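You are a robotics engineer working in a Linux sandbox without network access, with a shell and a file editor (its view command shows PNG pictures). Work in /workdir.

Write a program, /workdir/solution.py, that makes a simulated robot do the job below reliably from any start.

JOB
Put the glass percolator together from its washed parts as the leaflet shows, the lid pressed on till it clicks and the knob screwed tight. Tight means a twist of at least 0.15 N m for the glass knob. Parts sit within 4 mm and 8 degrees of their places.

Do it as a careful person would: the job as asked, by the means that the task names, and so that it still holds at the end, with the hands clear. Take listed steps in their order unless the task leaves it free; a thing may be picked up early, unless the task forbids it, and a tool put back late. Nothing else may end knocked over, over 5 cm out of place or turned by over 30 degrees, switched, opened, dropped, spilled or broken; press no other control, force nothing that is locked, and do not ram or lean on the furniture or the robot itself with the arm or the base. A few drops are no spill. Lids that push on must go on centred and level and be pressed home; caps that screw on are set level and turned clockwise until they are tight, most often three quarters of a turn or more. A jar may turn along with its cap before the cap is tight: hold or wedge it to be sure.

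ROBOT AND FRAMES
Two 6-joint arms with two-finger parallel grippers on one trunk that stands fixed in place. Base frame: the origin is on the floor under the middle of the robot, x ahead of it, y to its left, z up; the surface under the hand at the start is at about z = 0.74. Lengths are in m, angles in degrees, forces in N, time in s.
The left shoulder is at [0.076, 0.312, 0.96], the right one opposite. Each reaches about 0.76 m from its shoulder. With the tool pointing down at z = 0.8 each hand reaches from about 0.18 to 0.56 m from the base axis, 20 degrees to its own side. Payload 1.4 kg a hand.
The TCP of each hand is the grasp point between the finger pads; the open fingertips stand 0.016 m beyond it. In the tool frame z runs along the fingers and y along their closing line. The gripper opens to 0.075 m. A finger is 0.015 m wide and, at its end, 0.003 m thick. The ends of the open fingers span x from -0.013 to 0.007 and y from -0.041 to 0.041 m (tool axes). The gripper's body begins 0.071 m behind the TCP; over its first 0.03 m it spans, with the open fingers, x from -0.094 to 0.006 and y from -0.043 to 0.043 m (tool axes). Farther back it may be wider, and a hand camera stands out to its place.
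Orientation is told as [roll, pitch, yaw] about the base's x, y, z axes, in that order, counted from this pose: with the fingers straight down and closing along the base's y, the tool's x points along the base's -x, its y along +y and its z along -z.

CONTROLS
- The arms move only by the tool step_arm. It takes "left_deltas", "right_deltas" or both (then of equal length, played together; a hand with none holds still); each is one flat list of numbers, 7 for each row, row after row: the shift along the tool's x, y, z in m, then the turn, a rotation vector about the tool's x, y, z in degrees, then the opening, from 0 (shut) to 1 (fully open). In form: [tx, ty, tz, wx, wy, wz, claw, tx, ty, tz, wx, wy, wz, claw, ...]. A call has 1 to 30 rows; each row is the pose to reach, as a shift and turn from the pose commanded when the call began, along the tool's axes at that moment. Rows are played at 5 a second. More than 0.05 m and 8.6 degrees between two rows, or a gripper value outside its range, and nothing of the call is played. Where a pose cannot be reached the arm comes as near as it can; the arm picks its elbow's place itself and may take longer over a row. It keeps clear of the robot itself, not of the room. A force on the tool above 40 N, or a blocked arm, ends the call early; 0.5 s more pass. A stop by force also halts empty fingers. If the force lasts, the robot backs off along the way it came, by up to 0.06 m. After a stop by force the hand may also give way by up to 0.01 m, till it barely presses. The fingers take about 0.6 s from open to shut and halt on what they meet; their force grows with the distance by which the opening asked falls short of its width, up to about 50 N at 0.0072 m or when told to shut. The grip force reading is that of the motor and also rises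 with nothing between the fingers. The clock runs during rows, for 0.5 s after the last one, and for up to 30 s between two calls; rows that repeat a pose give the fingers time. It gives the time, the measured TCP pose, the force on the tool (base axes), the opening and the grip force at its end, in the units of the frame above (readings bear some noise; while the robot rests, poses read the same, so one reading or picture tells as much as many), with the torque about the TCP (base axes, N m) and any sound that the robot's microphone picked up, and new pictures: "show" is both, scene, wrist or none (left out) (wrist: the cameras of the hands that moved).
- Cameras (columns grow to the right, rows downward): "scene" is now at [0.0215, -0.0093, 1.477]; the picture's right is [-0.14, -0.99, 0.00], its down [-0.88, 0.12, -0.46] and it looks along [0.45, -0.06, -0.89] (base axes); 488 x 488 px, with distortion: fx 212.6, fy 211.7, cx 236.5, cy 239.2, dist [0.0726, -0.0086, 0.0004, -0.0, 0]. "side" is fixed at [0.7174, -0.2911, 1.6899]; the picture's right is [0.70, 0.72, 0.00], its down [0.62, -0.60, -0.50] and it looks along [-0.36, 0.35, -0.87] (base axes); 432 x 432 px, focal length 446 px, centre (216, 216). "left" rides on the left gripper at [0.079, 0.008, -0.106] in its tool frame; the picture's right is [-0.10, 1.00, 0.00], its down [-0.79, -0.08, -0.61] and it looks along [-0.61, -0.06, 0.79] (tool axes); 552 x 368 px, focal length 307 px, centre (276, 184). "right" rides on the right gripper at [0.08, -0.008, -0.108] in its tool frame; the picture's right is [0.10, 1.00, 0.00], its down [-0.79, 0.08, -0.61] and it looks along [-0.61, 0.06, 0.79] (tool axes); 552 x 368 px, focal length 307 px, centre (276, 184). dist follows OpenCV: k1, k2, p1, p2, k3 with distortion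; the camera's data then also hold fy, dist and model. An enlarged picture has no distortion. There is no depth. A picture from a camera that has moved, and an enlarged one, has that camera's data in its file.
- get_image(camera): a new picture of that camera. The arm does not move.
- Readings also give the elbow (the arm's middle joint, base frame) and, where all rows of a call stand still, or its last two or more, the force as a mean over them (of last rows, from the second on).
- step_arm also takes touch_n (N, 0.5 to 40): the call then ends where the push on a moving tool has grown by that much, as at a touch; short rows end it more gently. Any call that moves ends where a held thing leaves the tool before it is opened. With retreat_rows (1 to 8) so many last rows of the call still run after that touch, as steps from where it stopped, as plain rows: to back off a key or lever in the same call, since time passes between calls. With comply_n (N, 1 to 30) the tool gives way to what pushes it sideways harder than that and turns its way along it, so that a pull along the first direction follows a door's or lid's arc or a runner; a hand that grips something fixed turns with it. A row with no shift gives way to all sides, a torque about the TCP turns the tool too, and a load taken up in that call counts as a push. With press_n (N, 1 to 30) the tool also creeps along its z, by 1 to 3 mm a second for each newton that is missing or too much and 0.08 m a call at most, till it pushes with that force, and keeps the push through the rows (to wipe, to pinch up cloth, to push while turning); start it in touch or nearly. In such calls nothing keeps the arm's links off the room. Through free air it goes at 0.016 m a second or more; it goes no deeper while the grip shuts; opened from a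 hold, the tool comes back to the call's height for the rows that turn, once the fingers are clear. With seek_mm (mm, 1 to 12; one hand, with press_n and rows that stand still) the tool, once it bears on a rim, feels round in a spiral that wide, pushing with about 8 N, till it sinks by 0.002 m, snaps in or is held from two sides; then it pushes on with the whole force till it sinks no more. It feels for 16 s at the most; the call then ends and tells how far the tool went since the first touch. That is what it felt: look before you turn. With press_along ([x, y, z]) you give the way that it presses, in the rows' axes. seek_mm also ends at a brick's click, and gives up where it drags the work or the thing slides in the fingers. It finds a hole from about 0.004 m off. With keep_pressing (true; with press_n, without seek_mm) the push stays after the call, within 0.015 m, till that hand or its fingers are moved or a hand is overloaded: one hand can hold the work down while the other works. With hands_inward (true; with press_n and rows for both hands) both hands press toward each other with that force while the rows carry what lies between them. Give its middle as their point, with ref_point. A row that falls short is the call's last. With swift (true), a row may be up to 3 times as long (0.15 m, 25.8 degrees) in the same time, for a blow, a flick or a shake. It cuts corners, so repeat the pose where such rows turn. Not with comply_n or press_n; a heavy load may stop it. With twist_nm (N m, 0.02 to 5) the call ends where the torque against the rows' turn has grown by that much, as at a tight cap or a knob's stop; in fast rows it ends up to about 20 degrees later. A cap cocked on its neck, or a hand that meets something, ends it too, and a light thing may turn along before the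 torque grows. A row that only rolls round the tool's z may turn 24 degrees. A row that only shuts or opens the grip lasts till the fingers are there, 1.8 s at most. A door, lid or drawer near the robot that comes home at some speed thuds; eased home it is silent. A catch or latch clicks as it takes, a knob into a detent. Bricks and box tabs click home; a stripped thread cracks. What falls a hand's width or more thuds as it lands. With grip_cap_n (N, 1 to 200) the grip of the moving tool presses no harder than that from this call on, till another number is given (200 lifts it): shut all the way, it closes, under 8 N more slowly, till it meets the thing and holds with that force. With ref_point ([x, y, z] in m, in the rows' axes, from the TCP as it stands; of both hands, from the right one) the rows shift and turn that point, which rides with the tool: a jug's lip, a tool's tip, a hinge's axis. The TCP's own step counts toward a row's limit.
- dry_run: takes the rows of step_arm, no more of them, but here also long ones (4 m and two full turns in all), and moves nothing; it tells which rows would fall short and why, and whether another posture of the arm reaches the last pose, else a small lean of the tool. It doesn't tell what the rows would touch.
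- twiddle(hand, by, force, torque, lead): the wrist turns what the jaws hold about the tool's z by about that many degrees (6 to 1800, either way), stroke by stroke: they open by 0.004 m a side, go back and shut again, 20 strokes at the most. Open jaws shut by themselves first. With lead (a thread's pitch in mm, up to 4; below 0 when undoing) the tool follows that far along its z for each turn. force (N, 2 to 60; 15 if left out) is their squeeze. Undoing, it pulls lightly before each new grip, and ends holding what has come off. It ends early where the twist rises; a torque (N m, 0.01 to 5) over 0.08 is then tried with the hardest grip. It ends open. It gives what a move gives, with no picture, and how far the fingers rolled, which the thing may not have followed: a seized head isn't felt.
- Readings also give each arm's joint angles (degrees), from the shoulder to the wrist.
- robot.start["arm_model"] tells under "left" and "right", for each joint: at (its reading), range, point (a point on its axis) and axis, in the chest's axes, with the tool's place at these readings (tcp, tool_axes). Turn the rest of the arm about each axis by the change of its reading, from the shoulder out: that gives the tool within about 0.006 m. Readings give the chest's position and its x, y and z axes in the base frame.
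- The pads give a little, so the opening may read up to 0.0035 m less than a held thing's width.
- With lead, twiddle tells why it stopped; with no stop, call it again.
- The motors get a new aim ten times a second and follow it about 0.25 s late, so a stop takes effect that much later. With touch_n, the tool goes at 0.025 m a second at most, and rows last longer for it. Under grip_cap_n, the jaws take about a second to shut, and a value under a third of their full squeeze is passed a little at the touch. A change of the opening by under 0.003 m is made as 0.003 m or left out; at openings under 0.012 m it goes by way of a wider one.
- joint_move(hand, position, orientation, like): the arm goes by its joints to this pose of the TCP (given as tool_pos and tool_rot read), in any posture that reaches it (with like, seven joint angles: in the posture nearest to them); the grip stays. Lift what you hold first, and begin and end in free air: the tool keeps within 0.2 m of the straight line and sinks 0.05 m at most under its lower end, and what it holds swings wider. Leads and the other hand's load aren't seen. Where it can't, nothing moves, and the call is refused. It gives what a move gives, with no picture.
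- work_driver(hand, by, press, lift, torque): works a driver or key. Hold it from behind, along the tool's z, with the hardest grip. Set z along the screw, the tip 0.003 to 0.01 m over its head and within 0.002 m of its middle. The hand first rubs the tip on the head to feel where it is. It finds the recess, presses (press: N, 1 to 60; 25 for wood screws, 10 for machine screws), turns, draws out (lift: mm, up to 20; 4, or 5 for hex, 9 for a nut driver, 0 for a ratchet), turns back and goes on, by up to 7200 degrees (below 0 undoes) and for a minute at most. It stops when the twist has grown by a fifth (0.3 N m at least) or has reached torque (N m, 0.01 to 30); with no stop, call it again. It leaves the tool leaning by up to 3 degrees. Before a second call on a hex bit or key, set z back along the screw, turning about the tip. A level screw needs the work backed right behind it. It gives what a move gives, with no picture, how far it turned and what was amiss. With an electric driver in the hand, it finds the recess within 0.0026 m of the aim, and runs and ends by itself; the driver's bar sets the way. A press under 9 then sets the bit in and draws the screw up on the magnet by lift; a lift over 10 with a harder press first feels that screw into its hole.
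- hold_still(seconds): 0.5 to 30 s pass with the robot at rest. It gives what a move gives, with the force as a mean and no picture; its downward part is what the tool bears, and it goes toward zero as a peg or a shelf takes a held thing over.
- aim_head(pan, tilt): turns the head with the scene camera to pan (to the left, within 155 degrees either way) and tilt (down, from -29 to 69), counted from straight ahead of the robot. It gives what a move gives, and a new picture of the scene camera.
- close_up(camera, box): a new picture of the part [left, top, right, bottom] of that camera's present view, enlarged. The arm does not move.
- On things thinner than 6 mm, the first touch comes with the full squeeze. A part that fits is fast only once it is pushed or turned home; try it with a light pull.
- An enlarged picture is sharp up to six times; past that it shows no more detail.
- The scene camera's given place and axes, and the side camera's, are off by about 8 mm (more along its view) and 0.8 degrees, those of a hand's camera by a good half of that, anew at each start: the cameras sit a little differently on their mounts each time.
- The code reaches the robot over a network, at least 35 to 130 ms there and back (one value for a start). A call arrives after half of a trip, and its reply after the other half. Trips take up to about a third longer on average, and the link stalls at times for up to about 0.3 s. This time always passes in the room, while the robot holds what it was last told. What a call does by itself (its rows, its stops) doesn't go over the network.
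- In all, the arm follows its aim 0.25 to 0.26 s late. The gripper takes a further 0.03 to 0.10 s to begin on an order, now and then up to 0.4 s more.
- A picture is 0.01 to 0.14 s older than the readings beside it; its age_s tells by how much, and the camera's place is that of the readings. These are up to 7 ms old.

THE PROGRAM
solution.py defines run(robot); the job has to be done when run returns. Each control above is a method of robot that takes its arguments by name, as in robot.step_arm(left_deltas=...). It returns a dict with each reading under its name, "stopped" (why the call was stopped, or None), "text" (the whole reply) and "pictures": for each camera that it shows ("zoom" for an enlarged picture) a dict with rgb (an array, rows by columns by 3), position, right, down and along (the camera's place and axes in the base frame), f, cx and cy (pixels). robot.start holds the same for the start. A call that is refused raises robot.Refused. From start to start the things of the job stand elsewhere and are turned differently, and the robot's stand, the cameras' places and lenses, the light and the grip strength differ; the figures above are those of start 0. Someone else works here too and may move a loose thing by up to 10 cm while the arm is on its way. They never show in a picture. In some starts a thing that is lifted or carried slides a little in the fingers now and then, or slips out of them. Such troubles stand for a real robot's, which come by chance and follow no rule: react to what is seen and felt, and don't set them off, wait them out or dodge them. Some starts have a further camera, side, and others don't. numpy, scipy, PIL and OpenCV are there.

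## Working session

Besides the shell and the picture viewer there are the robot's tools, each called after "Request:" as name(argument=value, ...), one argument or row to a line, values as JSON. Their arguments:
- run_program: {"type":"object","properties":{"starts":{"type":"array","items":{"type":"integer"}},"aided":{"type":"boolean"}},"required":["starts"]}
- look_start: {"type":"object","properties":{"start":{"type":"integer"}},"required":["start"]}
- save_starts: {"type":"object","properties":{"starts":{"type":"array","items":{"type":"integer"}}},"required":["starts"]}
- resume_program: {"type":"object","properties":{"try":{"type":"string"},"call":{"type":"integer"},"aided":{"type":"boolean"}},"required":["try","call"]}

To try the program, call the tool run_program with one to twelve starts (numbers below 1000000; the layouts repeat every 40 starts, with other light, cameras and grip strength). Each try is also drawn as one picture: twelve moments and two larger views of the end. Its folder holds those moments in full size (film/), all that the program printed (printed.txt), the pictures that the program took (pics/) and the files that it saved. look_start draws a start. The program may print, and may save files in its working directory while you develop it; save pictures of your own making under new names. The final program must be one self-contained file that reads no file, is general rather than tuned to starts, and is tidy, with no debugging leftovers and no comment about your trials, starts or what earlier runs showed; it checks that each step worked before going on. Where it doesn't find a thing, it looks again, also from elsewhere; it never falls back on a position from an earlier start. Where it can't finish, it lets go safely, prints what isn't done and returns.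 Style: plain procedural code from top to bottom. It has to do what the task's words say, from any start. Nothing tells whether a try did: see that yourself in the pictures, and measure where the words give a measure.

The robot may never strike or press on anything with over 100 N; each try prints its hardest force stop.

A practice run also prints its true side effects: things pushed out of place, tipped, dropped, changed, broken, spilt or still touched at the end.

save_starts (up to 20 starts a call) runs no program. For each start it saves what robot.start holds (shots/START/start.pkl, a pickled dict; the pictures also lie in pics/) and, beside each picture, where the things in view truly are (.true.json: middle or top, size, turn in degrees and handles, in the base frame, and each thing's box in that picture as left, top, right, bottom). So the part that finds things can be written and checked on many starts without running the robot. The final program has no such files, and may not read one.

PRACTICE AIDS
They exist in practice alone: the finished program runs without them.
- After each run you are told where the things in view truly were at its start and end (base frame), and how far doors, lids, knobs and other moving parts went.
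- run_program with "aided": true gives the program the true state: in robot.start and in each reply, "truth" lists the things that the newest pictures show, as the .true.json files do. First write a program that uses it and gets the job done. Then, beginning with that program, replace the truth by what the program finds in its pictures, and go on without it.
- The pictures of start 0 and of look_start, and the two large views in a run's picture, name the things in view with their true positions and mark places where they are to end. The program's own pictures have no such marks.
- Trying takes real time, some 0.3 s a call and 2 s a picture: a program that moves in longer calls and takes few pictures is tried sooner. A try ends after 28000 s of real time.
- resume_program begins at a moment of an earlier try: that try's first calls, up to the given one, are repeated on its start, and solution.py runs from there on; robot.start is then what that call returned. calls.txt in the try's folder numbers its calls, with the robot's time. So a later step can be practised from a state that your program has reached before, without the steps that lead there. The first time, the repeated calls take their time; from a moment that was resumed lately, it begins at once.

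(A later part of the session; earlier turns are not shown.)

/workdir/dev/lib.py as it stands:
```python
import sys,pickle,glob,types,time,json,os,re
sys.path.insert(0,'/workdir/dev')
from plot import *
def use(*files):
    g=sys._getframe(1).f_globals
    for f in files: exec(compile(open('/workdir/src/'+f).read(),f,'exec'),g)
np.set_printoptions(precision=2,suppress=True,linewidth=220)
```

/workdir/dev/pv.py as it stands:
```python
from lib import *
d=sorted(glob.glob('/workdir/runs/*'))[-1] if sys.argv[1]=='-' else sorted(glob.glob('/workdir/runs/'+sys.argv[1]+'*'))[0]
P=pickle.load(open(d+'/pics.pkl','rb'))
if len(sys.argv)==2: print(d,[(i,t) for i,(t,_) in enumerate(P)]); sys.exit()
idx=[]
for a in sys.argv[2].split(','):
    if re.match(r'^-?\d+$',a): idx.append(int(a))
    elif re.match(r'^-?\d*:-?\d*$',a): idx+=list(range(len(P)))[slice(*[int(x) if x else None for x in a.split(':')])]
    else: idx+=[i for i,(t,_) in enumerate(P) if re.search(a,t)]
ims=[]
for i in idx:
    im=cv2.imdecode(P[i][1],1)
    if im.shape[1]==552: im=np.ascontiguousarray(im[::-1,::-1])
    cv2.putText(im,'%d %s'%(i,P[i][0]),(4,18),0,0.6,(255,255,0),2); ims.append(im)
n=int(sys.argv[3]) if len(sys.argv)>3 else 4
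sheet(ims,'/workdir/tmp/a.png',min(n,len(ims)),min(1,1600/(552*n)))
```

View /workdir/runs/061_start86/film.png

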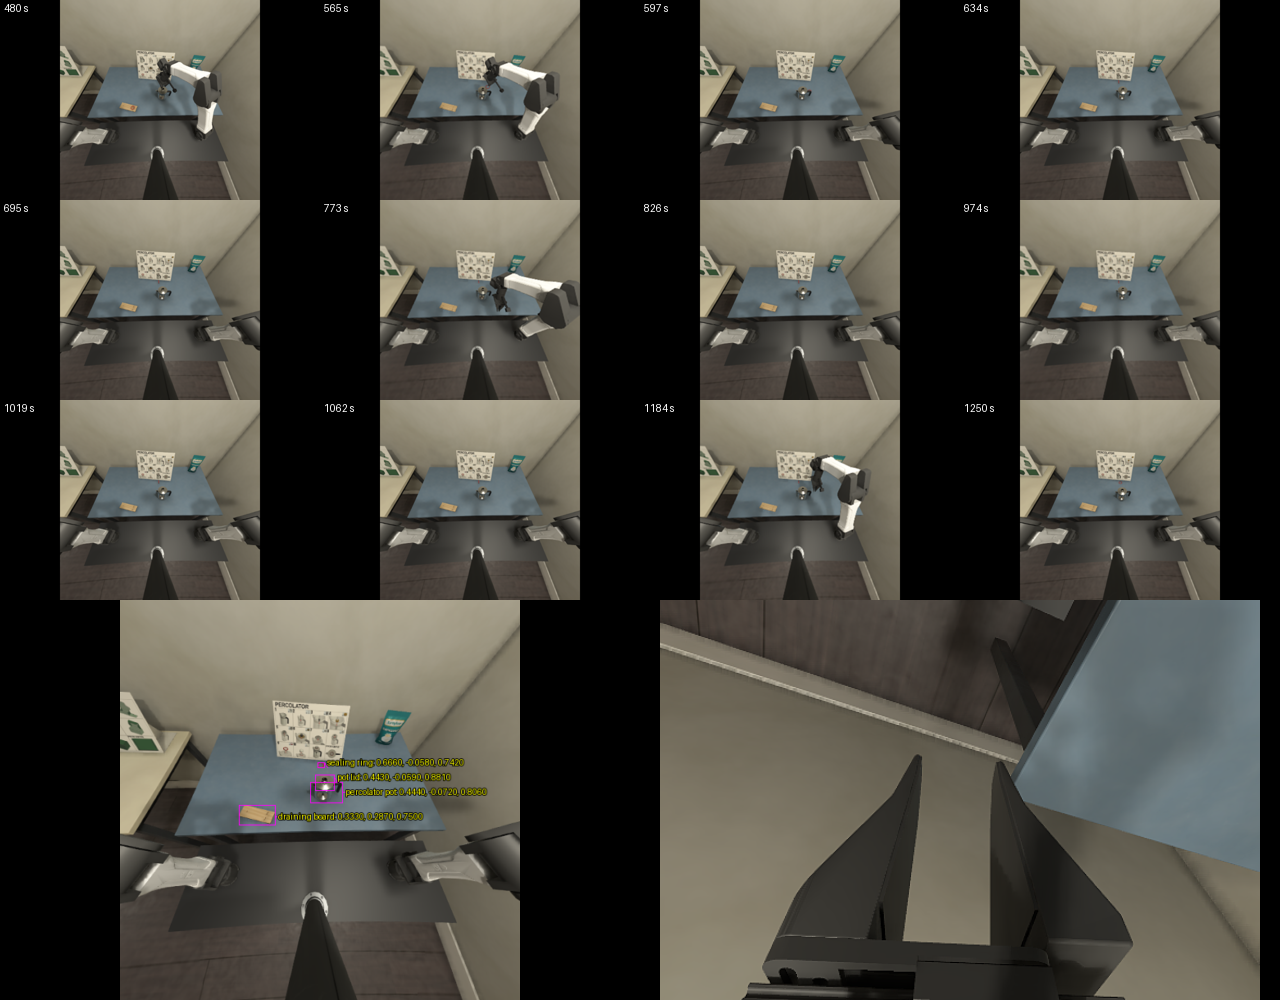

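```bash
cd /workdir; python3 dev/pv.py 061_start86 "tipped|trouble|swung" 4; grep -n "^44[0-4] " runs/061_start86/moves.txt | cut -c1-260
```

```text
42:440 r pick>pick>reach>glide n6 aim [14.63 43.21 81.75 29.96 88.05 -0.82] q [14.27 45.18 83.02 28.43 89.01 -1.8 ] tcp [ 550.9 -169.8  801.6] F [ 2.  0. -0.] sag [-0.05 -0.1  -0.23  0.01 -0.01  0.1 ]
43:443 r come_to_pot>travel>travel>glide n19 aim [26.41 21.29 85.17 45.52 93.96 -6.82] q [25.99 23.16 84.1  47.02 92.7  -6.  ] tcp [ 473.5 -112.4  948.4] F [-0. -0.  1.] sag [-0.05 -0.13 -0.25  0.05 -0.01  0.1 ]
```

View /workdir/tmp/a.png

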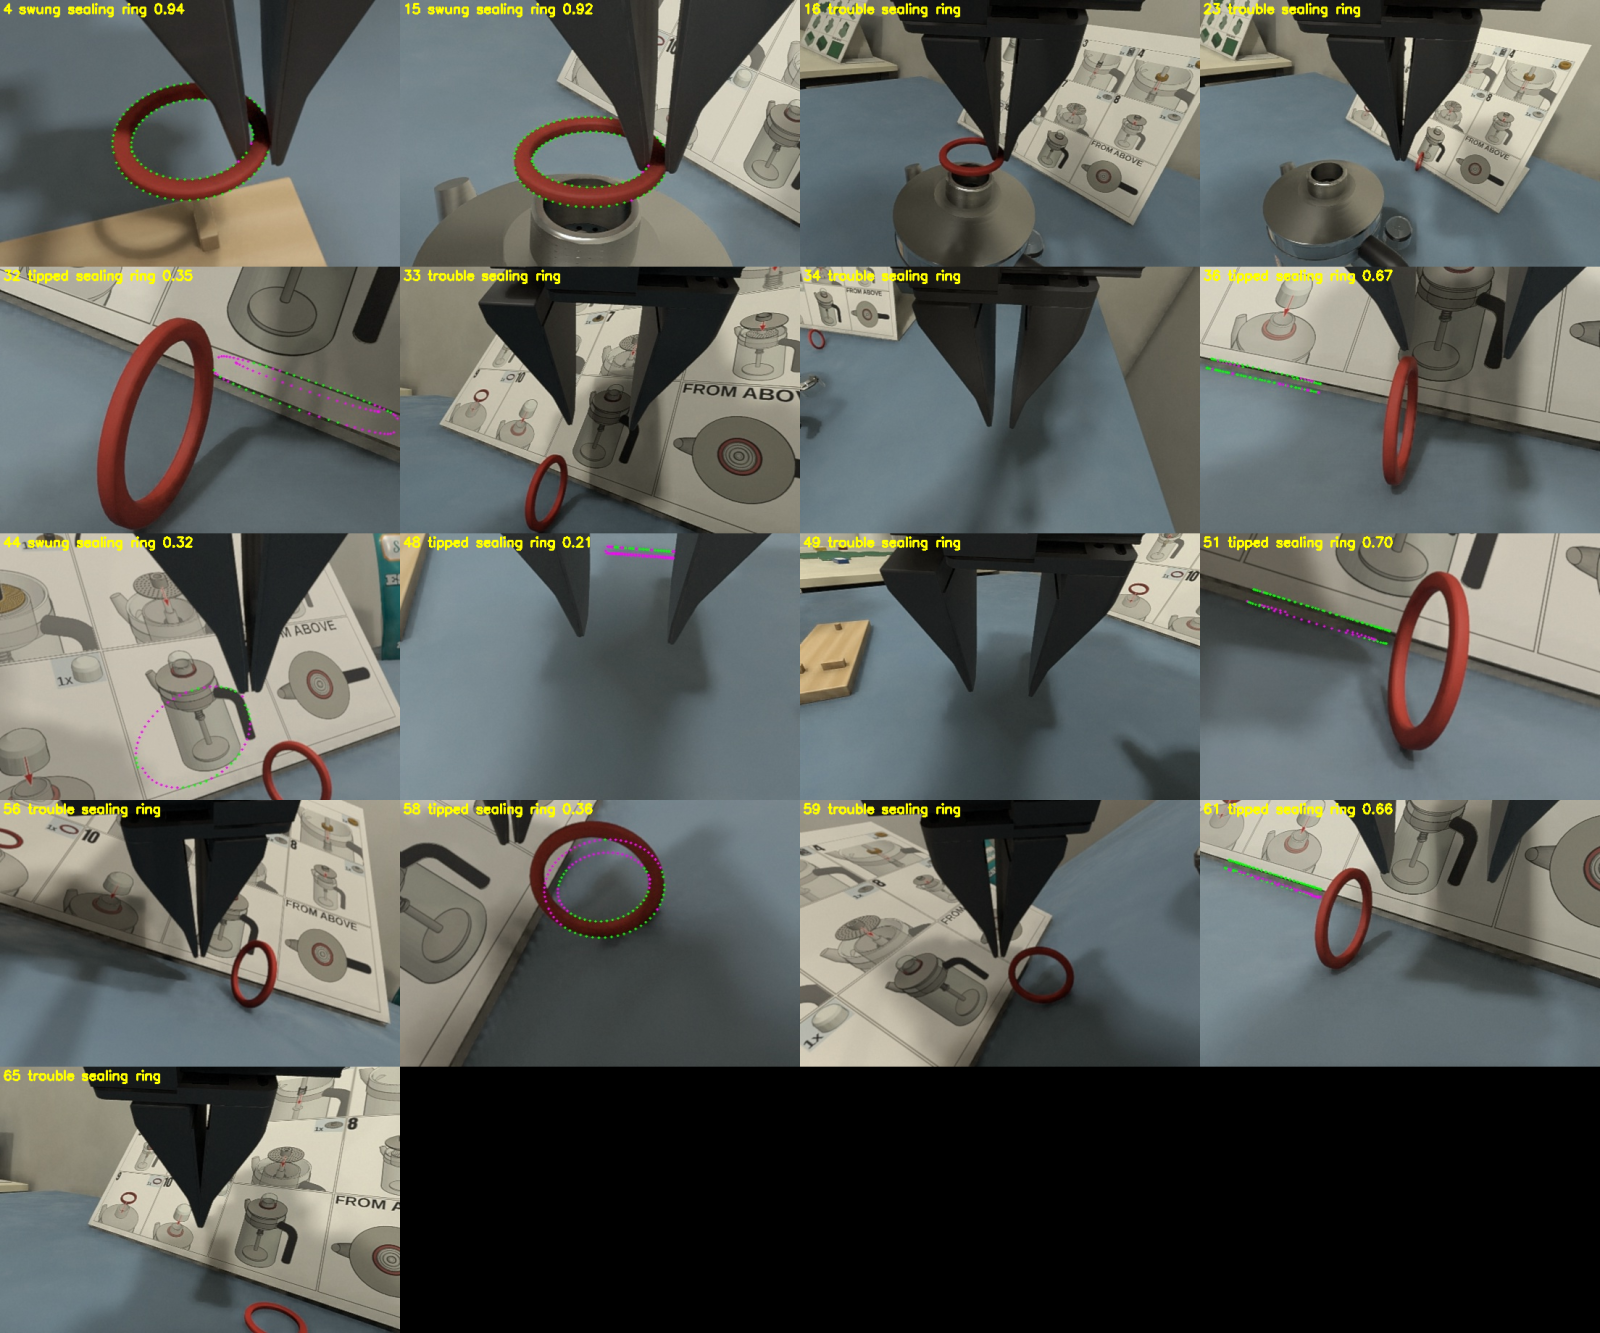

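```bash
cd /workdir; for r in runs/04[0-9]* runs/05* runs/06*; do if [ -f $r/log.txt ]; then n=$(grep -c "PRINT.*:" $r/log.txt); grep "PRINT" $r/log.txt | grep -v "END\|fitted\|put together\|upto\|not done" | cut -c7-130 | sed "s|^|$(basename $r) |"; fi; done | grep -i "left the tool\|slipped\|not in the fingers" | cut -c1-130
```

```text
050_start25 175 coffee basket: the left arm stopped: stopped in row 8 (left hand): the held thing left the tool; the commanded pos
050_start42 309 pot lid: the right arm stopped: stopped in row 6 (right hand): the held thing left the tool; the commanded pose is
050_start46 166 basket spring: the right arm stopped: stopped in row 4 (right hand): the held thing left the tool; the commanded p
050_start46 168 basket spring: the right arm stopped: stopped in row 8 (right hand): the held thing left the tool; the commanded p
050_start50 56 pump stem: the pump stem is not in the fingers
050_start50 449 sealing ring: the sealing ring is not in the fingers
050_start60 260 coffee basket: the right arm stopped: stopped in row 6 (right hand): the held thing left the tool; the commanded p
055_start41 374 pot lid: the right arm stopped: stopped in row 5 (right hand): the held thing left the tool; the commanded pose is
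055_start62 95 basket spring: the left arm stopped: stopped in row 6 (left hand): the held thing left the tool; the commanded pose
055_start65 123 brass collar: the left arm stopped: stopped in row 6 (left hand): the held thing left the tool; the commanded pose
055_start65 203 coffee basket: the left arm stopped: stopped in row 20 (left hand): the held thing left the tool; the commanded po
058_start47 225 mesh filter: the right arm stopped: stopped in row 6 (right hand): the held thing left the tool; the commanded pos
059_start86 391 sealing ring: the left arm stopped: stopped in row 11 (left hand): the held thing left the tool; the commanded pos
061_start86 410 sealing ring: the sealing ring has slipped in the fingers
061_start86 443 sealing ring: the right arm stopped: stopped in row 17 (right hand): the held thing left the tool; the commanded p
061_start86 748 sealing ring: the sealing ring is not in the fingers
```

```bash
cd /workdir; cat src/j_route.py
```

```text
# ---------------------------------------------------------------- which hand takes a part where

PLACE_PITCHES = np.array([-10.0, -16, -22, -28, -34, -40])
PITCHES = np.r_[-46, PLACE_PITCHES[::-1], 0, 10, 20, 28, 36]


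def slant_cost(pitch):
    return np.abs(pitch + 22) / 14 + np.maximum(-34 - pitch, 0) / 8


def retry_cost(world, arm, yaws, pitches):
    """The cost of coming at a part in a way that has failed before."""
    return sum(1.5 * np.exp(-((yaws - yaw) / 20) ** 2 - ((pitches - pitch) / 20) ** 2)
               for hand, yaw, pitch in world["failed"] if hand == arm["hand"])


def grip_costs(world, arm, name, at, pitches, yaws=None, stands=True):
    """For a part at each of these points: the hand's yaw at each pitch (the best, unless it is given), and its cost."""
    yaws = heading(at - arm["base"])[:, None] + YAWS if yaws is None else yaws[:, None]
    goals = grip_pose(name, at[:, None, None], yaws[:, None], pitches[:, None])
    cost = postures(world, arm, goals, stand_off(name, at)[:, None, None], wide_gap(name, stands), (name,))[1]
    if name == RING and world["board"] is not None:
        x, y, _ = np.moveaxis(np.abs(carry(np.linalg.inv(world["board"]), carry(goals, PAD[None])[..., 0, :])), -1, 0)
        cost += 6 * np.maximum(1 - (np.hypot(x - BLOCKS, np.maximum(y - 0.028, 0)) / RING_WALL) ** 2, 0) ** 2
    cost += retry_cost(world, arm, yaws[:, None], pitches[:, None])
    return np.take_along_axis(yaws, cost.argmin(2), 1), cost.min(2)


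def room_on_table(world, name, spots):
    """How far each of these points on the table is from everything but the part itself."""
    stand = posts(world, (name,))
    room = (np.linalg.norm(spots[:, None, :2] - stand[:, :2], axis=2) - stand[:, 2]).min(1)
    if world["board"] is not None:
        room = np.minimum(room, box_distance(carry(np.linalg.inv(world["board"]), spots), *BOARD))
    for pose, low, high in world["boxes"]:
        room = np.minimum(room, box_distance(carry(np.linalg.inv(pose), spots), low, high) - 0.03)
    return room


def place_costs(world, name):
    costs = {hand: np.array([best_place(world, arm, name, pitch)[1] + slant_cost(pitch) for pitch in PLACE_PITCHES])
             for hand, arm in world["arms"].items()}
    if min(cost.min() for cost in costs.values()) == np.inf:
        raise Trouble("no hand reaches the pot")
    return costs


def rate_spots(world, name, near):
    """The free places on the table, and for each the cost of taking the part there and on from there into the pot."""
    spots = world["spots"][room_on_table(world, name, world["spots"]) > SIZE[name][0] + 0.03]
    places = place_costs(world, name)
    onward = np.full(len(spots), np.inf)
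    for hand, arm in world["arms"].items():
        best = np.argsort(places[hand] + 0.01 * slant_cost(PLACE_PITCHES))[:2] if places[hand].min() < np.inf else [2]
        cost = grip_costs(world, arm, name, spots, PLACE_PITCHES[best])[1]
        onward = np.minimum(onward, (cost + np.minimum(places[hand][best], 12)).min(1))
    if onward.min(initial=np.inf) == np.inf:
        raise Trouble("there is no room to set the %s down" % name)
    return spots[onward < np.inf], (onward + 1.5 * np.linalg.norm(spots - near, axis=1))[onward < np.inf]


def best_spot(world, arm, name, pitch, spots, onward):
    """The cost of setting the part down at the best of these places,
    and that place with the hand's yaw and pitch there."""
    yaws, cost = (x[:, 0] for x in grip_costs(world, arm, name, spots, np.array([pitch])))
    k = (cost + onward).argmin()
    return cost[k] + onward[k], (spots[k], yaws[k], pitch)


def moves_standing(world, name):
    """The ways to take a standing part: into the pot or, where that is awkward, first to a better place."""
    at, places = world["parts"][name][:3, 3], place_costs(world, name)
    takes = [(arm, *(x[0] for x in grip_costs(world, arm, name, at[None], PITCHES))) for arm in world["arms"].values()]
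    moves = [(cost[PITCHES == pitch][0] + onward, arm, yaws[PITCHES == pitch][0], pitch, None)
             for arm, yaws, cost in takes for pitch, onward in zip(PLACE_PITCHES, places[arm["hand"]])]
    if min(move[0] for move in moves) > 2.5:
        spots, onward = rate_spots(world, name, at)
        for arm, yaws, cost in takes:
            cost = cost + slant_cost(PITCHES) + 1
            for k in np.argsort(cost)[:min(2, np.isfinite(cost).sum())]:
                value, goal = best_spot(world, arm, name, PITCHES[k], spots, onward)
                moves.append((cost[k] + value, arm, yaws[k], PITCHES[k], goal))
    return moves


def tipped_grips(world, name, poses):
    """The ways to grip a tipped part at each of these poses. Gives for each way the arm, its yaws and their costs
    at each pitch, the pitches at which the part is then to be set down, and the cost of its being still askew there."""
    at, tops = np.array([foot(name, pose) for pose in poses]), heading(poses[:, :3, 2])
    tilt = angle_between(poses[0, :3, 2], UP)
    flat = tilt > 170
    for arm in world["arms"].values():
        for way in (1,) if flat else (1, -1):
            yaws, cost = grip_costs(world, arm, name, at, PITCHES, None if flat else tops + 90 - 90 * way, False)
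            for sign in (1, -1) if flat or name in (SPRING, COLLAR) else (way,):
                wanted = PITCHES - sign * (tilt - 90 * flat)
                pitches = np.clip(wanted, PITCHES[0], PITCHES[-1])
                askew = np.abs(wanted - pitches) / TIPPED[name][3]
                yield arm, yaws, cost, pitches, np.where(askew < 1, 4 * askew, np.inf)


def moves_tipped(world, name):
    """The ways to take a part that has tipped over: to turn it up, or first to lay it so that this can be done."""
    pose, moves = world["parts"][name], []
    spots, onward = rate_spots(world, name, foot(name, pose))
    takes = list(tipped_grips(world, name, pose[None]))
    for arm, (yaws,), (cost,), pitches, askew in takes:
        for k in np.argsort(cost + askew)[:min(2, np.isfinite(cost + askew).sum())]:
            value, goal = best_spot(world, arm, name, pitches[k], spots, onward)
            moves.append((cost[k] + askew[k] + value, arm, yaws[k], PITCHES[k], goal))
    if min((move[0] for move in moves), default=np.inf) < 12:
        return moves
    spots, turns = np.repeat(spots[::len(spots) // 20 + 1], 12, 0), np.arange(0, 360, 30)
    turns = np.resize(turns, len(spots))
    top, tilt = heading(pose[:3, 2]), angle_between(pose[:3, 2], UP)
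    laid = np.array([resting(name, spot, top + by, tilt) for spot, by in zip(spots, turns)])
    onward = 8 + np.min([(cost + askew).min(1) for _, _, cost, _, askew in tipped_grips(world, name, laid)], 0)
    at = np.array([foot(name, each) for each in laid])
    for arm, (yaws,), (cost,), _, _ in takes:
        for k in np.argsort(cost + slant_cost(PITCHES))[:min(1, np.isfinite(cost).sum())]:
            value = onward + grip_costs(world, arm, name, at, PITCHES[[k]], yaws[k] + turns, False)[1][:, 0]
            j = value.argmin()
            moves.append((cost[k] + value[j], arm, yaws[k], PITCHES[k], (spots[j], yaws[k] + turns[j], PITCHES[k])))
    return moves


def summit(name, pose):
    """The point on top of the part, above its heart."""
    return np.r_[carry(pose, heart(name))[:2], pose[2, 3] - lowest(name, -pose[:3, :3])]


def drag_plan(world, name):
    """The best way to slide the part toward the middle of the table: the arm, the tool's turn, the point of the
    shut fingertips that bears on the part, and the shift."""
    top, plans = summit(name, world["parts"][name]), []
    shifts = np.vstack([length * level(np.arange(0, 360, 15)) for length in (0.04, 0.06, 0.085)])
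    ways = top * [1, 1, 0] + UP * TABLE + np.linspace(0, shifts, 8)
    room = room_on_table(world, name, ways.reshape(-1, 3)).reshape(8, -1)
    gain = np.hypot(*(top - [0.4, 0, 0])[:2]) - np.hypot(*(top + shifts - [0.4, 0, 0]).T[:2])
    worth = 80 * gain - crowding(room[2:].min(0) - min(SIZE[name][0], room[0, 0]))
    shifts, worth = shifts[np.argsort(-worth)[:6]], np.sort(worth)[::-1][:6]
    corners = np.vstack(both_fingers(FINGER_BODIES[0][4:], 0)) / 1000
    for arm in world["arms"].values():
        bearing = heading(top - arm["base"])
        for lean in (-35, -20, 0, 30, 40, 46, 52, 58):
            rots = turn(level(bearing - 90) * np.radians(lean)) @ attitude(bearing + YAWS, 0)
            weights = np.exp(-rots[:, 2] @ corners.T / 0.001)
            tips = weights @ corners / weights.sum(1, keepdims=True)
            goals = frame(rots, top - (rots @ tips[..., None])[..., 0])
            ends = shifted(goals, np.vstack([0 * UP, shifts])[:, None])
            cost = postures(world, arm, ends, 0.04 * UP, 0.0, (name,))[1]
            rails = carry(goals, np.array(RAILS) / 1000)[..., 2].min(1) - TABLE
            cost = cost[0] + cost[1:] + crowding(rails) - worth[:, None] + retry_cost(world, arm, bearing + YAWS, -lean)
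            k, j = np.unravel_index(cost.argmin(), cost.shape)
            plans.append((cost[k, j], arm, rots[j], tips[j], shifts[k], (arm["hand"], bearing + YAWS[j], -lean)))
    best = min(plans, key=lambda x: x[0])
    if best[0] == np.inf or worth[0] < 0:
        if name in world["rough"]:
            world["not at"].append((name, world["parts"][name][:3, 3]))
        raise Trouble("no hand can take the %s where it is" % name)
    world["failed"].append(best[5])
    note("route", name, drag=best[0], left=best[1]["hand"] == "left", how=np.array(best[5][1:]), shift=best[4])
    return best[1:5]


def drag(world, name):
    """Slide a part that no hand can take to where one can, with the shut fingertips pressed lightly on its top."""
    arm, rot, tip, shift = drag_plan(world, name)
    pose = world["parts"][name]
    park(world, arm["other"])
    above = frame(rot, summit(name, pose) + 0.04 * UP - rot @ tip)
    points = carry(pose, MODELS[name]["at"][::9])
    travel(world, arm, vantage(world, arm, [above], points, unsure(arm, pose[:3, 3]) / 2, 0.002), 0.002)
    pose = sight(world, arm, name)
    for height in (0.02, 0.008):
        reach(arm, frame(rot, summit(name, pose) + height * UP - rot @ tip), pace=0.5)
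        pose = sight_again(arm, name, pose)
    settle(arm, tip, summit(name, pose) + 0.005 * UP, 0.002, 0.004)
    reach(arm, frame(rot, summit(name, pose) - 0.003 * UP - rot @ tip), pace=0.3, free=False)
    press(arm, tip, 4)
    note("touch", name)
    start = tool_pose(arm)
    shove(arm, shifted(start, np.linspace(0 * UP, shift, 16)[1:]), tip, 5)
    note("dragged", name)
    press(arm, tip, 0)
    world["parts"][name] = shifted(pose, (carry(tool_pose(arm), tip) - carry(start, tip)) * [1, 1, 0])
    world["rough"].add(name)
    rise(arm, 0.04, pace=0.5)


def route(world, name):
    """The next move for a part on the table: the arm, its yaw and pitch to take it with, and where it goes.
    That is None for the pot; else it is a point on the table, with the hand's yaw and pitch there.
    Gives None where no hand can take the part."""
    tipped = name in TIPPED and not standing(world["parts"][name])
    moves = moves_tipped(world, name) if tipped else moves_standing(world, name)
    best = min(moves, key=lambda x: x[0], default=[np.inf])
    if best[0] == np.inf:
        return None
    note("route", name, cost=best[0], left=best[1]["hand"] == "left", yaw=best[2], pitch=best[3], goal=np.r_[best[4][0], best[4][1:]] if best[4] else 0)
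    return best[1:]
```

```bash
cd /workdir; grep -h "picked ring" runs/05*/log.txt runs/06*/log.txt | sed 's/.*open=\([0-9.]*\).*/\1/' | sort -n | tr '\n' ' '; echo; grep -n "opening\"\] <" src/*.py; grep -n "TIPPED" src/*.py; cat src/f_survey.py | sed -n 1,330p
```

```text
0.8 2.9 3.0 3.1 3.8 3.8 4.0 4.7 4.7 4.9 4.9 4.9 4.9 4.9 4.9 5.0 5.0 5.0 5.0 5.0 5.0 5.1 5.1 5.1 5.1 5.1 5.1 5.1 5.2 5.3 5.3 5.3 5.3 5.3 5.3 5.4 5.6 6.1 
src/g_pick.py:213:    if arm["opening"] < GRIP[name][0] * 0.6 - 0.002:
src/i_knob.py:32:    if arm["opening"] < GRIP[KNOB][0] - 0.007:
src/k_main.py:25:        if arm["held"] and arm["opening"] < 0.001:
src/g_pick.py:14:TIPPED = {STEM: ((100,), 0.095, 0.0078, 22), SPRING: ((90,), 0.009, 0.013, 15), COLLAR: ((90,), 0.0045, 0.020, 45),
src/g_pick.py:53:    if standing(pose) or name not in TIPPED:
src/g_pick.py:55:    at = carry(pose, UP * TIPPED[name][1])
src/g_pick.py:70:    return min(TIPPED[name][2] + 0.02, FULL_GAP)
src/g_pick.py:169:    poses = [resting(name, at, yaw, tilt) for tilt in (0, *TIPPED[name][0]) for yaw in (yaws if tilt % 180 else [0])]
src/g_pick.py:244:    if name in TIPPED and score < GOOD[name] + 0.2 * rough:
src/g_pick.py:342:    rest = 0 if name not in TIPPED or tilt < TIPPED[name][3] + 10 else TIPPED[name][0][0]
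src/j_route.py:100:                askew = np.abs(wanted - pitches) / TIPPED[name][3]
src/j_route.py:197:    tipped = name in TIPPED and not standing(world["parts"][name])


# ---------------------------------------------------------------- finding the parts with the head camera

VIEW_LOW, VIEW_HIGH, VIEW_SCALE = np.array([0.10, -0.76]), np.array([0.92, 0.76]), 1300


def head_tile(robot, shot, corners):
    """An enlarged picture from the head camera that takes in these points."""
    x = project({"camera": camera_of(shot), "f": 1, "centre": 0}, corners)[0]
    k1, k2, _, _, k3 = shot.get("dist", np.zeros(5))
    r2 = (x ** 2).sum(1, keepdims=True)
    uv = x * shot["f"] * (1 + k1 * r2 + k2 * r2 ** 2 + k3 * r2 ** 3) + [shot["cx"], shot["cy"]]
    size = np.array(shot["rgb"].shape[1::-1])
    half = size * np.clip((np.ptp(uv, axis=0) / size).max() + 0.01, 0.17, 0.99) / 2
    middle = np.clip((uv.min(0) + uv.max(0)) / 2, half, size - half)
    return prepare(robot.close_up(camera="scene", box=np.r_[middle - half, middle + half].tolist())["pictures"]["zoom"])


def head_tiles(robot):
    """Enlarged pictures of the whole table."""
    shot = robot.aim_head(pan=0, tilt=60)["pictures"]["scene"]
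    xs, ys = (VIEW_LOW[0], 0.46, VIEW_HIGH[0]), np.linspace(VIEW_LOW[1], VIEW_HIGH[1], 5)
    return [head_tile(robot, shot, np.array([[x, y, TABLE] for x in xs[i:i + 2] for y in ys[j:j + 2]]))
            for i in range(2) for j in range(4)]


def from_above(tiles, table=None):
    """Join pictures that were taken from one place into one that looks straight down on the table.
    The table's extent is found in it unless that is given."""
    eye = tiles[0]["camera"][:3, 3]
    size = tuple(np.rint((VIEW_HIGH - VIEW_LOW) * VIEW_SCALE).astype(int)[::-1].tolist())
    cy, cx = (VIEW_HIGH - eye[:2]) * VIEW_SCALE + 0.5
    rays = np.c_[[0, -1 / VIEW_SCALE, 0], [-1 / VIEW_SCALE, 0, 0], np.r_[VIEW_HIGH, TABLE] - eye]
    rgb, best = np.zeros(size[::-1] + (3,), np.uint8), np.zeros(size[::-1], np.float32)
    for tile in tiles:
        warp = np.c_[tile["f"] * np.eye(3, 2), np.r_[tile["centre"], 1]] @ tile["camera"][:3, :3].T @ rays
        depth = cv2.distanceTransform(np.pad(tile["free"][1:-1, 1:-1], 1).astype(np.uint8), cv2.DIST_C, 3)
        inside = cv2.warpPerspective(depth, warp, size, flags=cv2.WARP_INVERSE_MAP)
        warped = cv2.warpPerspective(tile["rgb"], warp, size, flags=cv2.WARP_INVERSE_MAP | cv2.INTER_CUBIC)
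        rgb[inside > best] = warped[inside > best]
        best = np.maximum(best, inside)
    pic = prepare({"rgb": rgb, "position": eye, "right": [0, -1, 0], "down": [-1, 0, 0], "along": -UP,
                   "f": VIEW_SCALE * (eye[2] - TABLE), "cx": cx, "cy": cy})
    pic["free"] = cv2.erode((best > 0).astype(np.uint8), disc(0.003)) > 0
    slopes = np.hypot(pic["gx"][::3, ::3], pic["gy"][::3, ::3])[pic["free"][::3, ::3]]
    pic["grain"] = float(np.median(slopes.sum(1))) * 0.7
    see_table(pic)
    if table is not None:
        pic["table"] = table & pic["free"]
    return pic


def disc(radius):
    return cv2.getStructuringElement(cv2.MORPH_ELLIPSE, (2 * int(radius * VIEW_SCALE) + 1,) * 2)


def blobs(mask, least):
    """The connected patches of a mask that are larger than so many square metres, the largest first."""
    _, labels, stats, _ = cv2.connectedComponentsWithStats(mask.astype(np.uint8))
    return [labels == k for k in 1 + np.argsort(-stats[1:, 4]) if stats[k, 4] > least * VIEW_SCALE ** 2]


def pixels(mask):
    return np.argwhere(mask)[:, ::-1].astype(np.int32)


def value_at(image, pic, points):
    uv = np.clip(np.rint(project(pic, points)[0]).astype(int), 0, np.array(image.shape[1::-1]) - 1)
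    return image[uv[..., 1], uv[..., 0]]


def see_table(pic):
    """Mark in the picture what has the table's colour, how much warmer in colour the rest is, how full of edges it is,
    and the table's extent."""
    slope = np.hypot(pic["gx"][..., 0], pic["gy"][..., 0])
    pic["busy"] = np.minimum(slope / (0.04 * pic["lab"][..., 0] + 3 * pic["grain"]), 1)
    lab = cv2.GaussianBlur(pic["lab"], (0, 0), 1.0)
    hue = lab[..., 1:] / (lab[..., :1] + 8)
    middle = np.array([[x, y, TABLE] for x in np.linspace(0.2, 0.6, 20) for y in np.linspace(-0.45, 0.45, 20)])
    samples = value_at(hue, pic, middle)[value_at(pic["free"], pic, middle)]
    alike = (np.linalg.norm(samples[:, None] - samples, axis=2) < 0.04) * np.linalg.norm(samples, axis=1)
    own = np.median(samples[alike[alike.sum(1).argmax()] > 0], axis=0)
    pic["warm"] = hue[..., 0] - own[0]
    pic["bare"] = pic["free"] & (np.linalg.norm(hue - own, axis=2) < max(0.45 * np.linalg.norm(own), 0.04))
    bare = cv2.morphologyEx(pic["bare"].astype(np.uint8), cv2.MORPH_OPEN, disc(0.006))
    patches = blobs(bare, 0.004)
    hull = cv2.convexHull(pixels(patches[0])[::7]) if patches else np.zeros((3, 2), np.int32)
    pic["table"] = cv2.fillConvexPoly(np.zeros_like(bare), hull, 1) > 0


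def standing_things(pic):
    """Boxes for the leaflet and other large things at the back, from the line where each meets the table."""
    other = cv2.morphologyEx((pic["table"] & ~pic["bare"]).astype(np.uint8), cv2.MORPH_CLOSE, disc(0.004))
    boxes, eye = [], pic["camera"][:3, 3] * [1, 1, 0]
    border = cv2.erode(pic["table"].astype(np.uint8), disc(0.005), borderValue=0) == 0
    for blob in blobs(cv2.morphologyEx(other, cv2.MORPH_OPEN, disc(0.036)), 0.004):
        points = onto_plane(pic, pixels(blob)[::5], TABLE)
        island = blob.sum() < 0.011 * VIEW_SCALE ** 2 and not (blob & border).any()
        if island or np.hypot(*points[:, :2].T).max() < 0.78:
            continue
        bearing, distance = np.rint(2 * heading(points - eye)), np.hypot(*(points - eye)[:, :2].T)
        front = np.array([points[bearing == b][distance[bearing == b].argmin()] for b in np.unique(bearing)])
        backs = level(heading(front.mean(0)) + np.arange(-50, 50.1, 0.5))
        depth = backs @ front.T
        votes = (np.abs(depth[..., None] - depth[:, None]) < 0.003).sum(2)
        k, i = np.unravel_index(votes.argmax(), votes.shape)
        along = np.cross(UP, backs[k])
        span = front[np.abs(depth[k] - depth[k, i]) < 0.04] @ along
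        lean = turn(along * np.radians(18 if np.ptp(span) > 0.25 else 0))
        pose = frame(lean @ np.c_[backs[k], along, UP], backs[k] * depth[k, i] + UP * TABLE)
        boxes.append((pose, np.array([0, span.min() - 0.015, -0.02]), np.array([0.15, span.max() + 0.015, 0.29])))
        pic["table"] &= cv2.dilate(blob.astype(np.uint8), disc(0.008)) == 0
    return boxes


def find_board(pic):
    """The wooden board's pose, or None. A part of it may be hidden under the robot."""
    wood = cv2.morphologyEx(((pic["warm"] > 0.27) & pic["table"]).astype(np.uint8), cv2.MORPH_OPEN, disc(0.003))
    votes = (wood - 1.0 * pic["bare"])[::3, ::3].astype(np.float32)
    across = np.arange(-42, 43) * 3 / VIEW_SCALE
    offsets = np.dstack(np.broadcast_arrays(-across[:, None], -across, 0))
    best = 0.0015 * (VIEW_SCALE / 3) ** 2, None
    for yaw in np.arange(0, 180, 3.0):
        shape = (np.abs(offsets @ level(yaw)) < 0.087) & (np.abs(offsets @ level(yaw + 90)) < 0.033)
        match = cv2.filter2D(votes, -1, shape.astype(np.float32), borderType=cv2.BORDER_CONSTANT)
        _, score, _, uv = cv2.minMaxLoc(match)
        if score > best[0]:
            middle = onto_plane(pic, np.array(uv) * 3, TABLE + 0.011) - UP * 0.011
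            best = score, frame(turn(UP * np.radians(yaw)), middle)
    return best[1]


def rests_on(world, name, at):
    """The height of what a part at this point stands on: the table, the board, or the board's blocks for the ring."""
    if world["board"] is None or name == POT:
        return TABLE
    x, y, _ = np.abs(carry(np.linalg.inv(world["board"]), at))
    if name == RING and np.hypot(x - BLOCKS, y) < 0.014:
        return TABLE + 0.020
    return TABLE + 0.012 * (x < 0.085 and y < 0.032)


def candidates(world, pic, name):
    """Places in the picture where the upright part's edges fit, each with its score.
    A closed pot is found by its lid."""
    closed = name == POT and LID in world["stack"]
    m, lift, found = MODELS[LID if closed else name], UP * (PLACE[LID][2] if closed else 0.015 * (name == RING)), []
    step = 0.07 if SIZE[name][1] > 0.1 else 0.13
    for x in np.arange(VIEW_LOW[0] + step / 2, VIEW_HIGH[0] - 0.06, step):
        for y in np.arange(VIEW_LOW[1] + step / 2, VIEW_HIGH[1], step):
            middle = np.array([x, y, TABLE])
            if value_at(pic["table"], pic, middle + step / 2 * level(np.arange(0, 360, 45))).any():
                scale = project(pic, middle + lift + UP * m["at"][:, 2].mean())[1] / pic["f"]
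                for score, shift in slide(m, upright(middle + lift), pic, int(step / 2 / scale) + 3, 1.3):
                    found.append((score, middle + pic["camera"][:3, :2] @ shift * scale))
    out = []
    for _, at in sorted(found, key=lambda x: -x[0]):
        inside = value_at(pic["table"], pic, np.array([at, at - level(0) * (SIZE[name][0] + 0.015)])).any()
        if len(out) < 8 and inside and all(np.linalg.norm(at - other) > 0.004 for _, other in out):
            pose, score, _ = fit(m, upright(at + lift), [pic], (0.01, 0.01, 0.008, 0.7, 0.7, 0.01), spans=(4, 3, 2, 2))
            middle = m["at"][:, 2].mean() * UP
            uv, height = project(pic, carry(pose, middle))[0], middle[2] + lift[2] * closed
            ground = rests_on(world, name, onto_plane(pic, uv, TABLE + 0.01 + height))
            out.append((score, onto_plane(pic, uv, ground + height) - UP * height))
    return out


HANDLE = np.array([[52, 111], [62, 112], [72, 108], [79, 98], [82, 85], [82, 70], [81, 55]]) / 1000
SPOUT = np.array([[-48, 105], [-56, 118], [-64, 132]]) / 1000


def with_handle(pic, at):
    """The pot's pose, with x toward its black handle."""
    yaws = np.arange(0, 360, 3.0)
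    points = at + level(yaws)[:, None] * HANDLE[:, :1] + UP * HANDLE[:, 1:]
    light = value_at(cv2.blur(pic["lab"][..., 0], (7, 7)), pic, points).mean(1)
    return frame(turn(UP * np.radians(yaws[light.argmin()])), at)


def covered(pic, name, pose):
    """How much the part covers each pixel of the picture: fully, or a little where it is the pot's glass."""
    mask = np.zeros(pic["free"].shape, np.float32)
    edge = np.rint(outline(MODELS[name], pose, pic)[1]).astype(np.int32)
    height = MODELS[name]["at"][:, 2]
    if name == POT:
        base = project(pic, pose[:3, 3] + 0.046 * level(np.arange(0, 360, 20)))[0].astype(np.int32)
        cv2.fillConvexPoly(mask, cv2.convexHull(np.vstack([edge, base])), 0.25)
        lines = [project(pic, carry(pose, np.insert(path, 1, 0, axis=1)))[0].astype(np.int32)
                 for path in (HANDLE, SPOUT)]
        cv2.polylines(mask, lines, False, 1, 40)
        cv2.polylines(mask, [cv2.convexHull(edge[height > 0.13])], True, 1, 10)
        return mask
    for piece in (edge[height < 0.02], edge[height > 0.015]) if name == STEM else (edge,):
        cv2.fillConvexPoly(mask, cv2.convexHull(piece), 1)
    return cv2.dilate(mask, disc(0.0016))


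def spring_pixels(pic, taken):
    """The spring is too fine to be found by its edges from afar: it is a small, steel-grey spot full of edges."""
    left = (taken < 1) & pic["table"]
    steel = ~pic["bare"] & (pic["warm"] > 0) & (pic["warm"] < 0.32)
    small, large = disc(0.0055), disc(0.0165)
    kernel = np.pad(small / small.sum(), (len(large) - len(small)) // 2) - 0.6 * large / large.sum()
    cues = [np.maximum(cv2.filter2D((left * cue).astype(np.float32), -1, kernel), 0) for cue in (steel, pic["busy"])]
    score = np.sqrt(cues[0] * cues[1]) * (1 - taken) * cv2.erode(pic["table"].astype(np.uint8), disc(0.008))
    v, u = np.nonzero((score >= cv2.dilate(score, disc(0.012))) & (score > 0.4))
    return np.c_[u, v][np.argsort(-score[v, u])]


def ring_pixels(pic, taken):
    """The ring is the only red thing on the table."""
    red = (pic["lab"][..., 2] > 0.2 * pic["lab"][..., 0] + 2) & ~pic["bare"] & pic["table"] & (taken == 0)
    red = cv2.morphologyEx(red.astype(np.uint8), cv2.MORPH_CLOSE, disc(0.005))
    patches = [pixels(blob) for blob in blobs(red, 0.0001)]
    return [(uv.min(0) + uv.max(0)) / 2 for uv in patches if np.ptp(uv, axis=0).max() < 0.055 * VIEW_SCALE]


def island_pixels(world, pic, taken, name):
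    """Patches on the table that nothing known accounts for and that are about as large as the part."""
    wood = np.zeros(taken.shape, np.uint8)
    if world["board"] is not None:
        corners = carry(world["board"], box_corners(BOARD) * [1.05, 1.15, 1])
        cv2.fillConvexPoly(wood, cv2.convexHull(project(pic, corners)[0].astype(np.int32)), 1)
    odd = ((pic["busy"] > 0.9) | ~pic["bare"] & (wood == 0)) & (cv2.dilate(taken, disc(0.003)) == 0)
    odd = cv2.morphologyEx(odd.astype(np.uint8), cv2.MORPH_CLOSE, disc(0.002))
    odd = cv2.morphologyEx(odd, cv2.MORPH_OPEN, disc(0.004))
    area, found = np.pi * SIZE[name][0] ** 2, []
    for blob in blobs(odd, 0.3 * area):
        if pic["table"][blob].mean() > 0.95 and blob.sum() < 4 * area * VIEW_SCALE ** 2:
            depth = cv2.distanceTransform(blob.astype(np.uint8), cv2.DIST_L2, 3)
            found.append((abs(np.log(blob.sum() / area / VIEW_SCALE ** 2)), pixels(depth > 0.7 * depth.max()).mean(0)))
    return [uv for _, uv in sorted(found, key=lambda x: x[0])]


def odd_spots(world, pic, taken, name):
    """Places where the part may be, although its edges have not been made out there; the likeliest first."""
    if name == SPRING:
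        uv = spring_pixels(pic, taken)
    elif name == RING:
        uv = ring_pixels(pic, taken)
    else:
        uv = island_pixels(world, pic, taken, name)
    spots = onto_plane(pic, np.reshape(uv, (-1, 2)), TABLE + (0.012 if name == RING else min(SIZE[name][1] / 2, 0.018)))
    return [np.r_[at[:2], rests_on(world, name, at)] for at in spots if misses(world, name, at) == 0 and at[0] < 0.76]


def misses(world, name, at):
    """How often a hand has looked for the part there in vain."""
    return sum(part == name and np.hypot(*(at - spot)[:2]) < 0.02 for part, spot in world["not at"])


# The share of its edges that the head camera has to find for the part to count as seen.
SEEN = {POT: 0.35, STEM: 0.36, COLLAR: 0.52, BASKET: 0.5, FILTER: 0.55, PLATE: 0.5, LID: 0.37, RING: 0.5, KNOB: 0.3}


def find_parts(world, pic, names):
    """Give each of these parts the best place in the picture that no surer part has taken.
    Also gives how much of each pixel is accounted for by them."""
    places = [(score / SEEN[name], name, upright(at)) for name in names if name != SPRING
              for score, at in candidates(world, pic, name) if misses(world, name, at) < 2]
    found, taken = {}, np.zeros(pic["free"].shape, np.float32)
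    for sureness, name, pose in sorted(places, key=lambda x: -x[0] - 10 * (x[1] == POT and x[0] > 1.3)):
        if sureness < 1 or name in found:
            continue
        pose = with_handle(pic, pose[:3, 3]) if name == POT else pose
        own = covered(pic, name, pose)
        apart = all(np.hypot(*(pose - there)[:2, 3]) > max(SIZE[name][0], SIZE[other][0])
                    for other, there in found.items())
        if apart and taken[own > 0].mean() < 0.7:
            found[name], taken = pose, np.maximum(taken, own)
            for part, there in world["stack"].items() if name == POT else ():
                taken = np.maximum(taken, covered(pic, part, pose @ there))
    return found, taken


def loose_parts(world):
    """The pot, and the parts that are neither in it nor in a hand."""
    held = [arm["held"] for arm in world["arms"].values()]
    return [name for name in SIZE if name not in world["stack"] and name not in held]


def map_table(world, pic):
    """Note where everything is. A part whose edges are not made out is thought to be at the likeliest odd spot."""
    world["boxes"] = standing_things(pic)
    world["board"] = find_board(pic)
    world["parts"], taken = find_parts(world, pic, loose_parts(world))
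    world["table"], world["rough"] = pic["table"], set()
    for name in sorted(set(loose_parts(world)) - set(world["parts"]), key=list(SIZE).index):
        for at in odd_spots(world, pic, taken, name)[:1]:
            world["parts"][name] = upright(at)
            world["rough"].add(name)
            taken = np.maximum(taken, covered(pic, name, upright(at)))
    grid = np.array([[x, y, TABLE] for x in np.arange(0.25, 0.6, 0.03) for y in np.arange(-0.48, 0.5, 0.03)])
    world["spots"] = grid[value_at(cv2.erode(pic["table"].astype(np.uint8), disc(0.05)), pic, grid) > 0]


def survey(world):
    """Fold the arms away and find everything on the table."""
    for arm in world["arms"].values():
        park(world, arm)
    map_table(world, from_above(head_tiles(world["robot"])))
```

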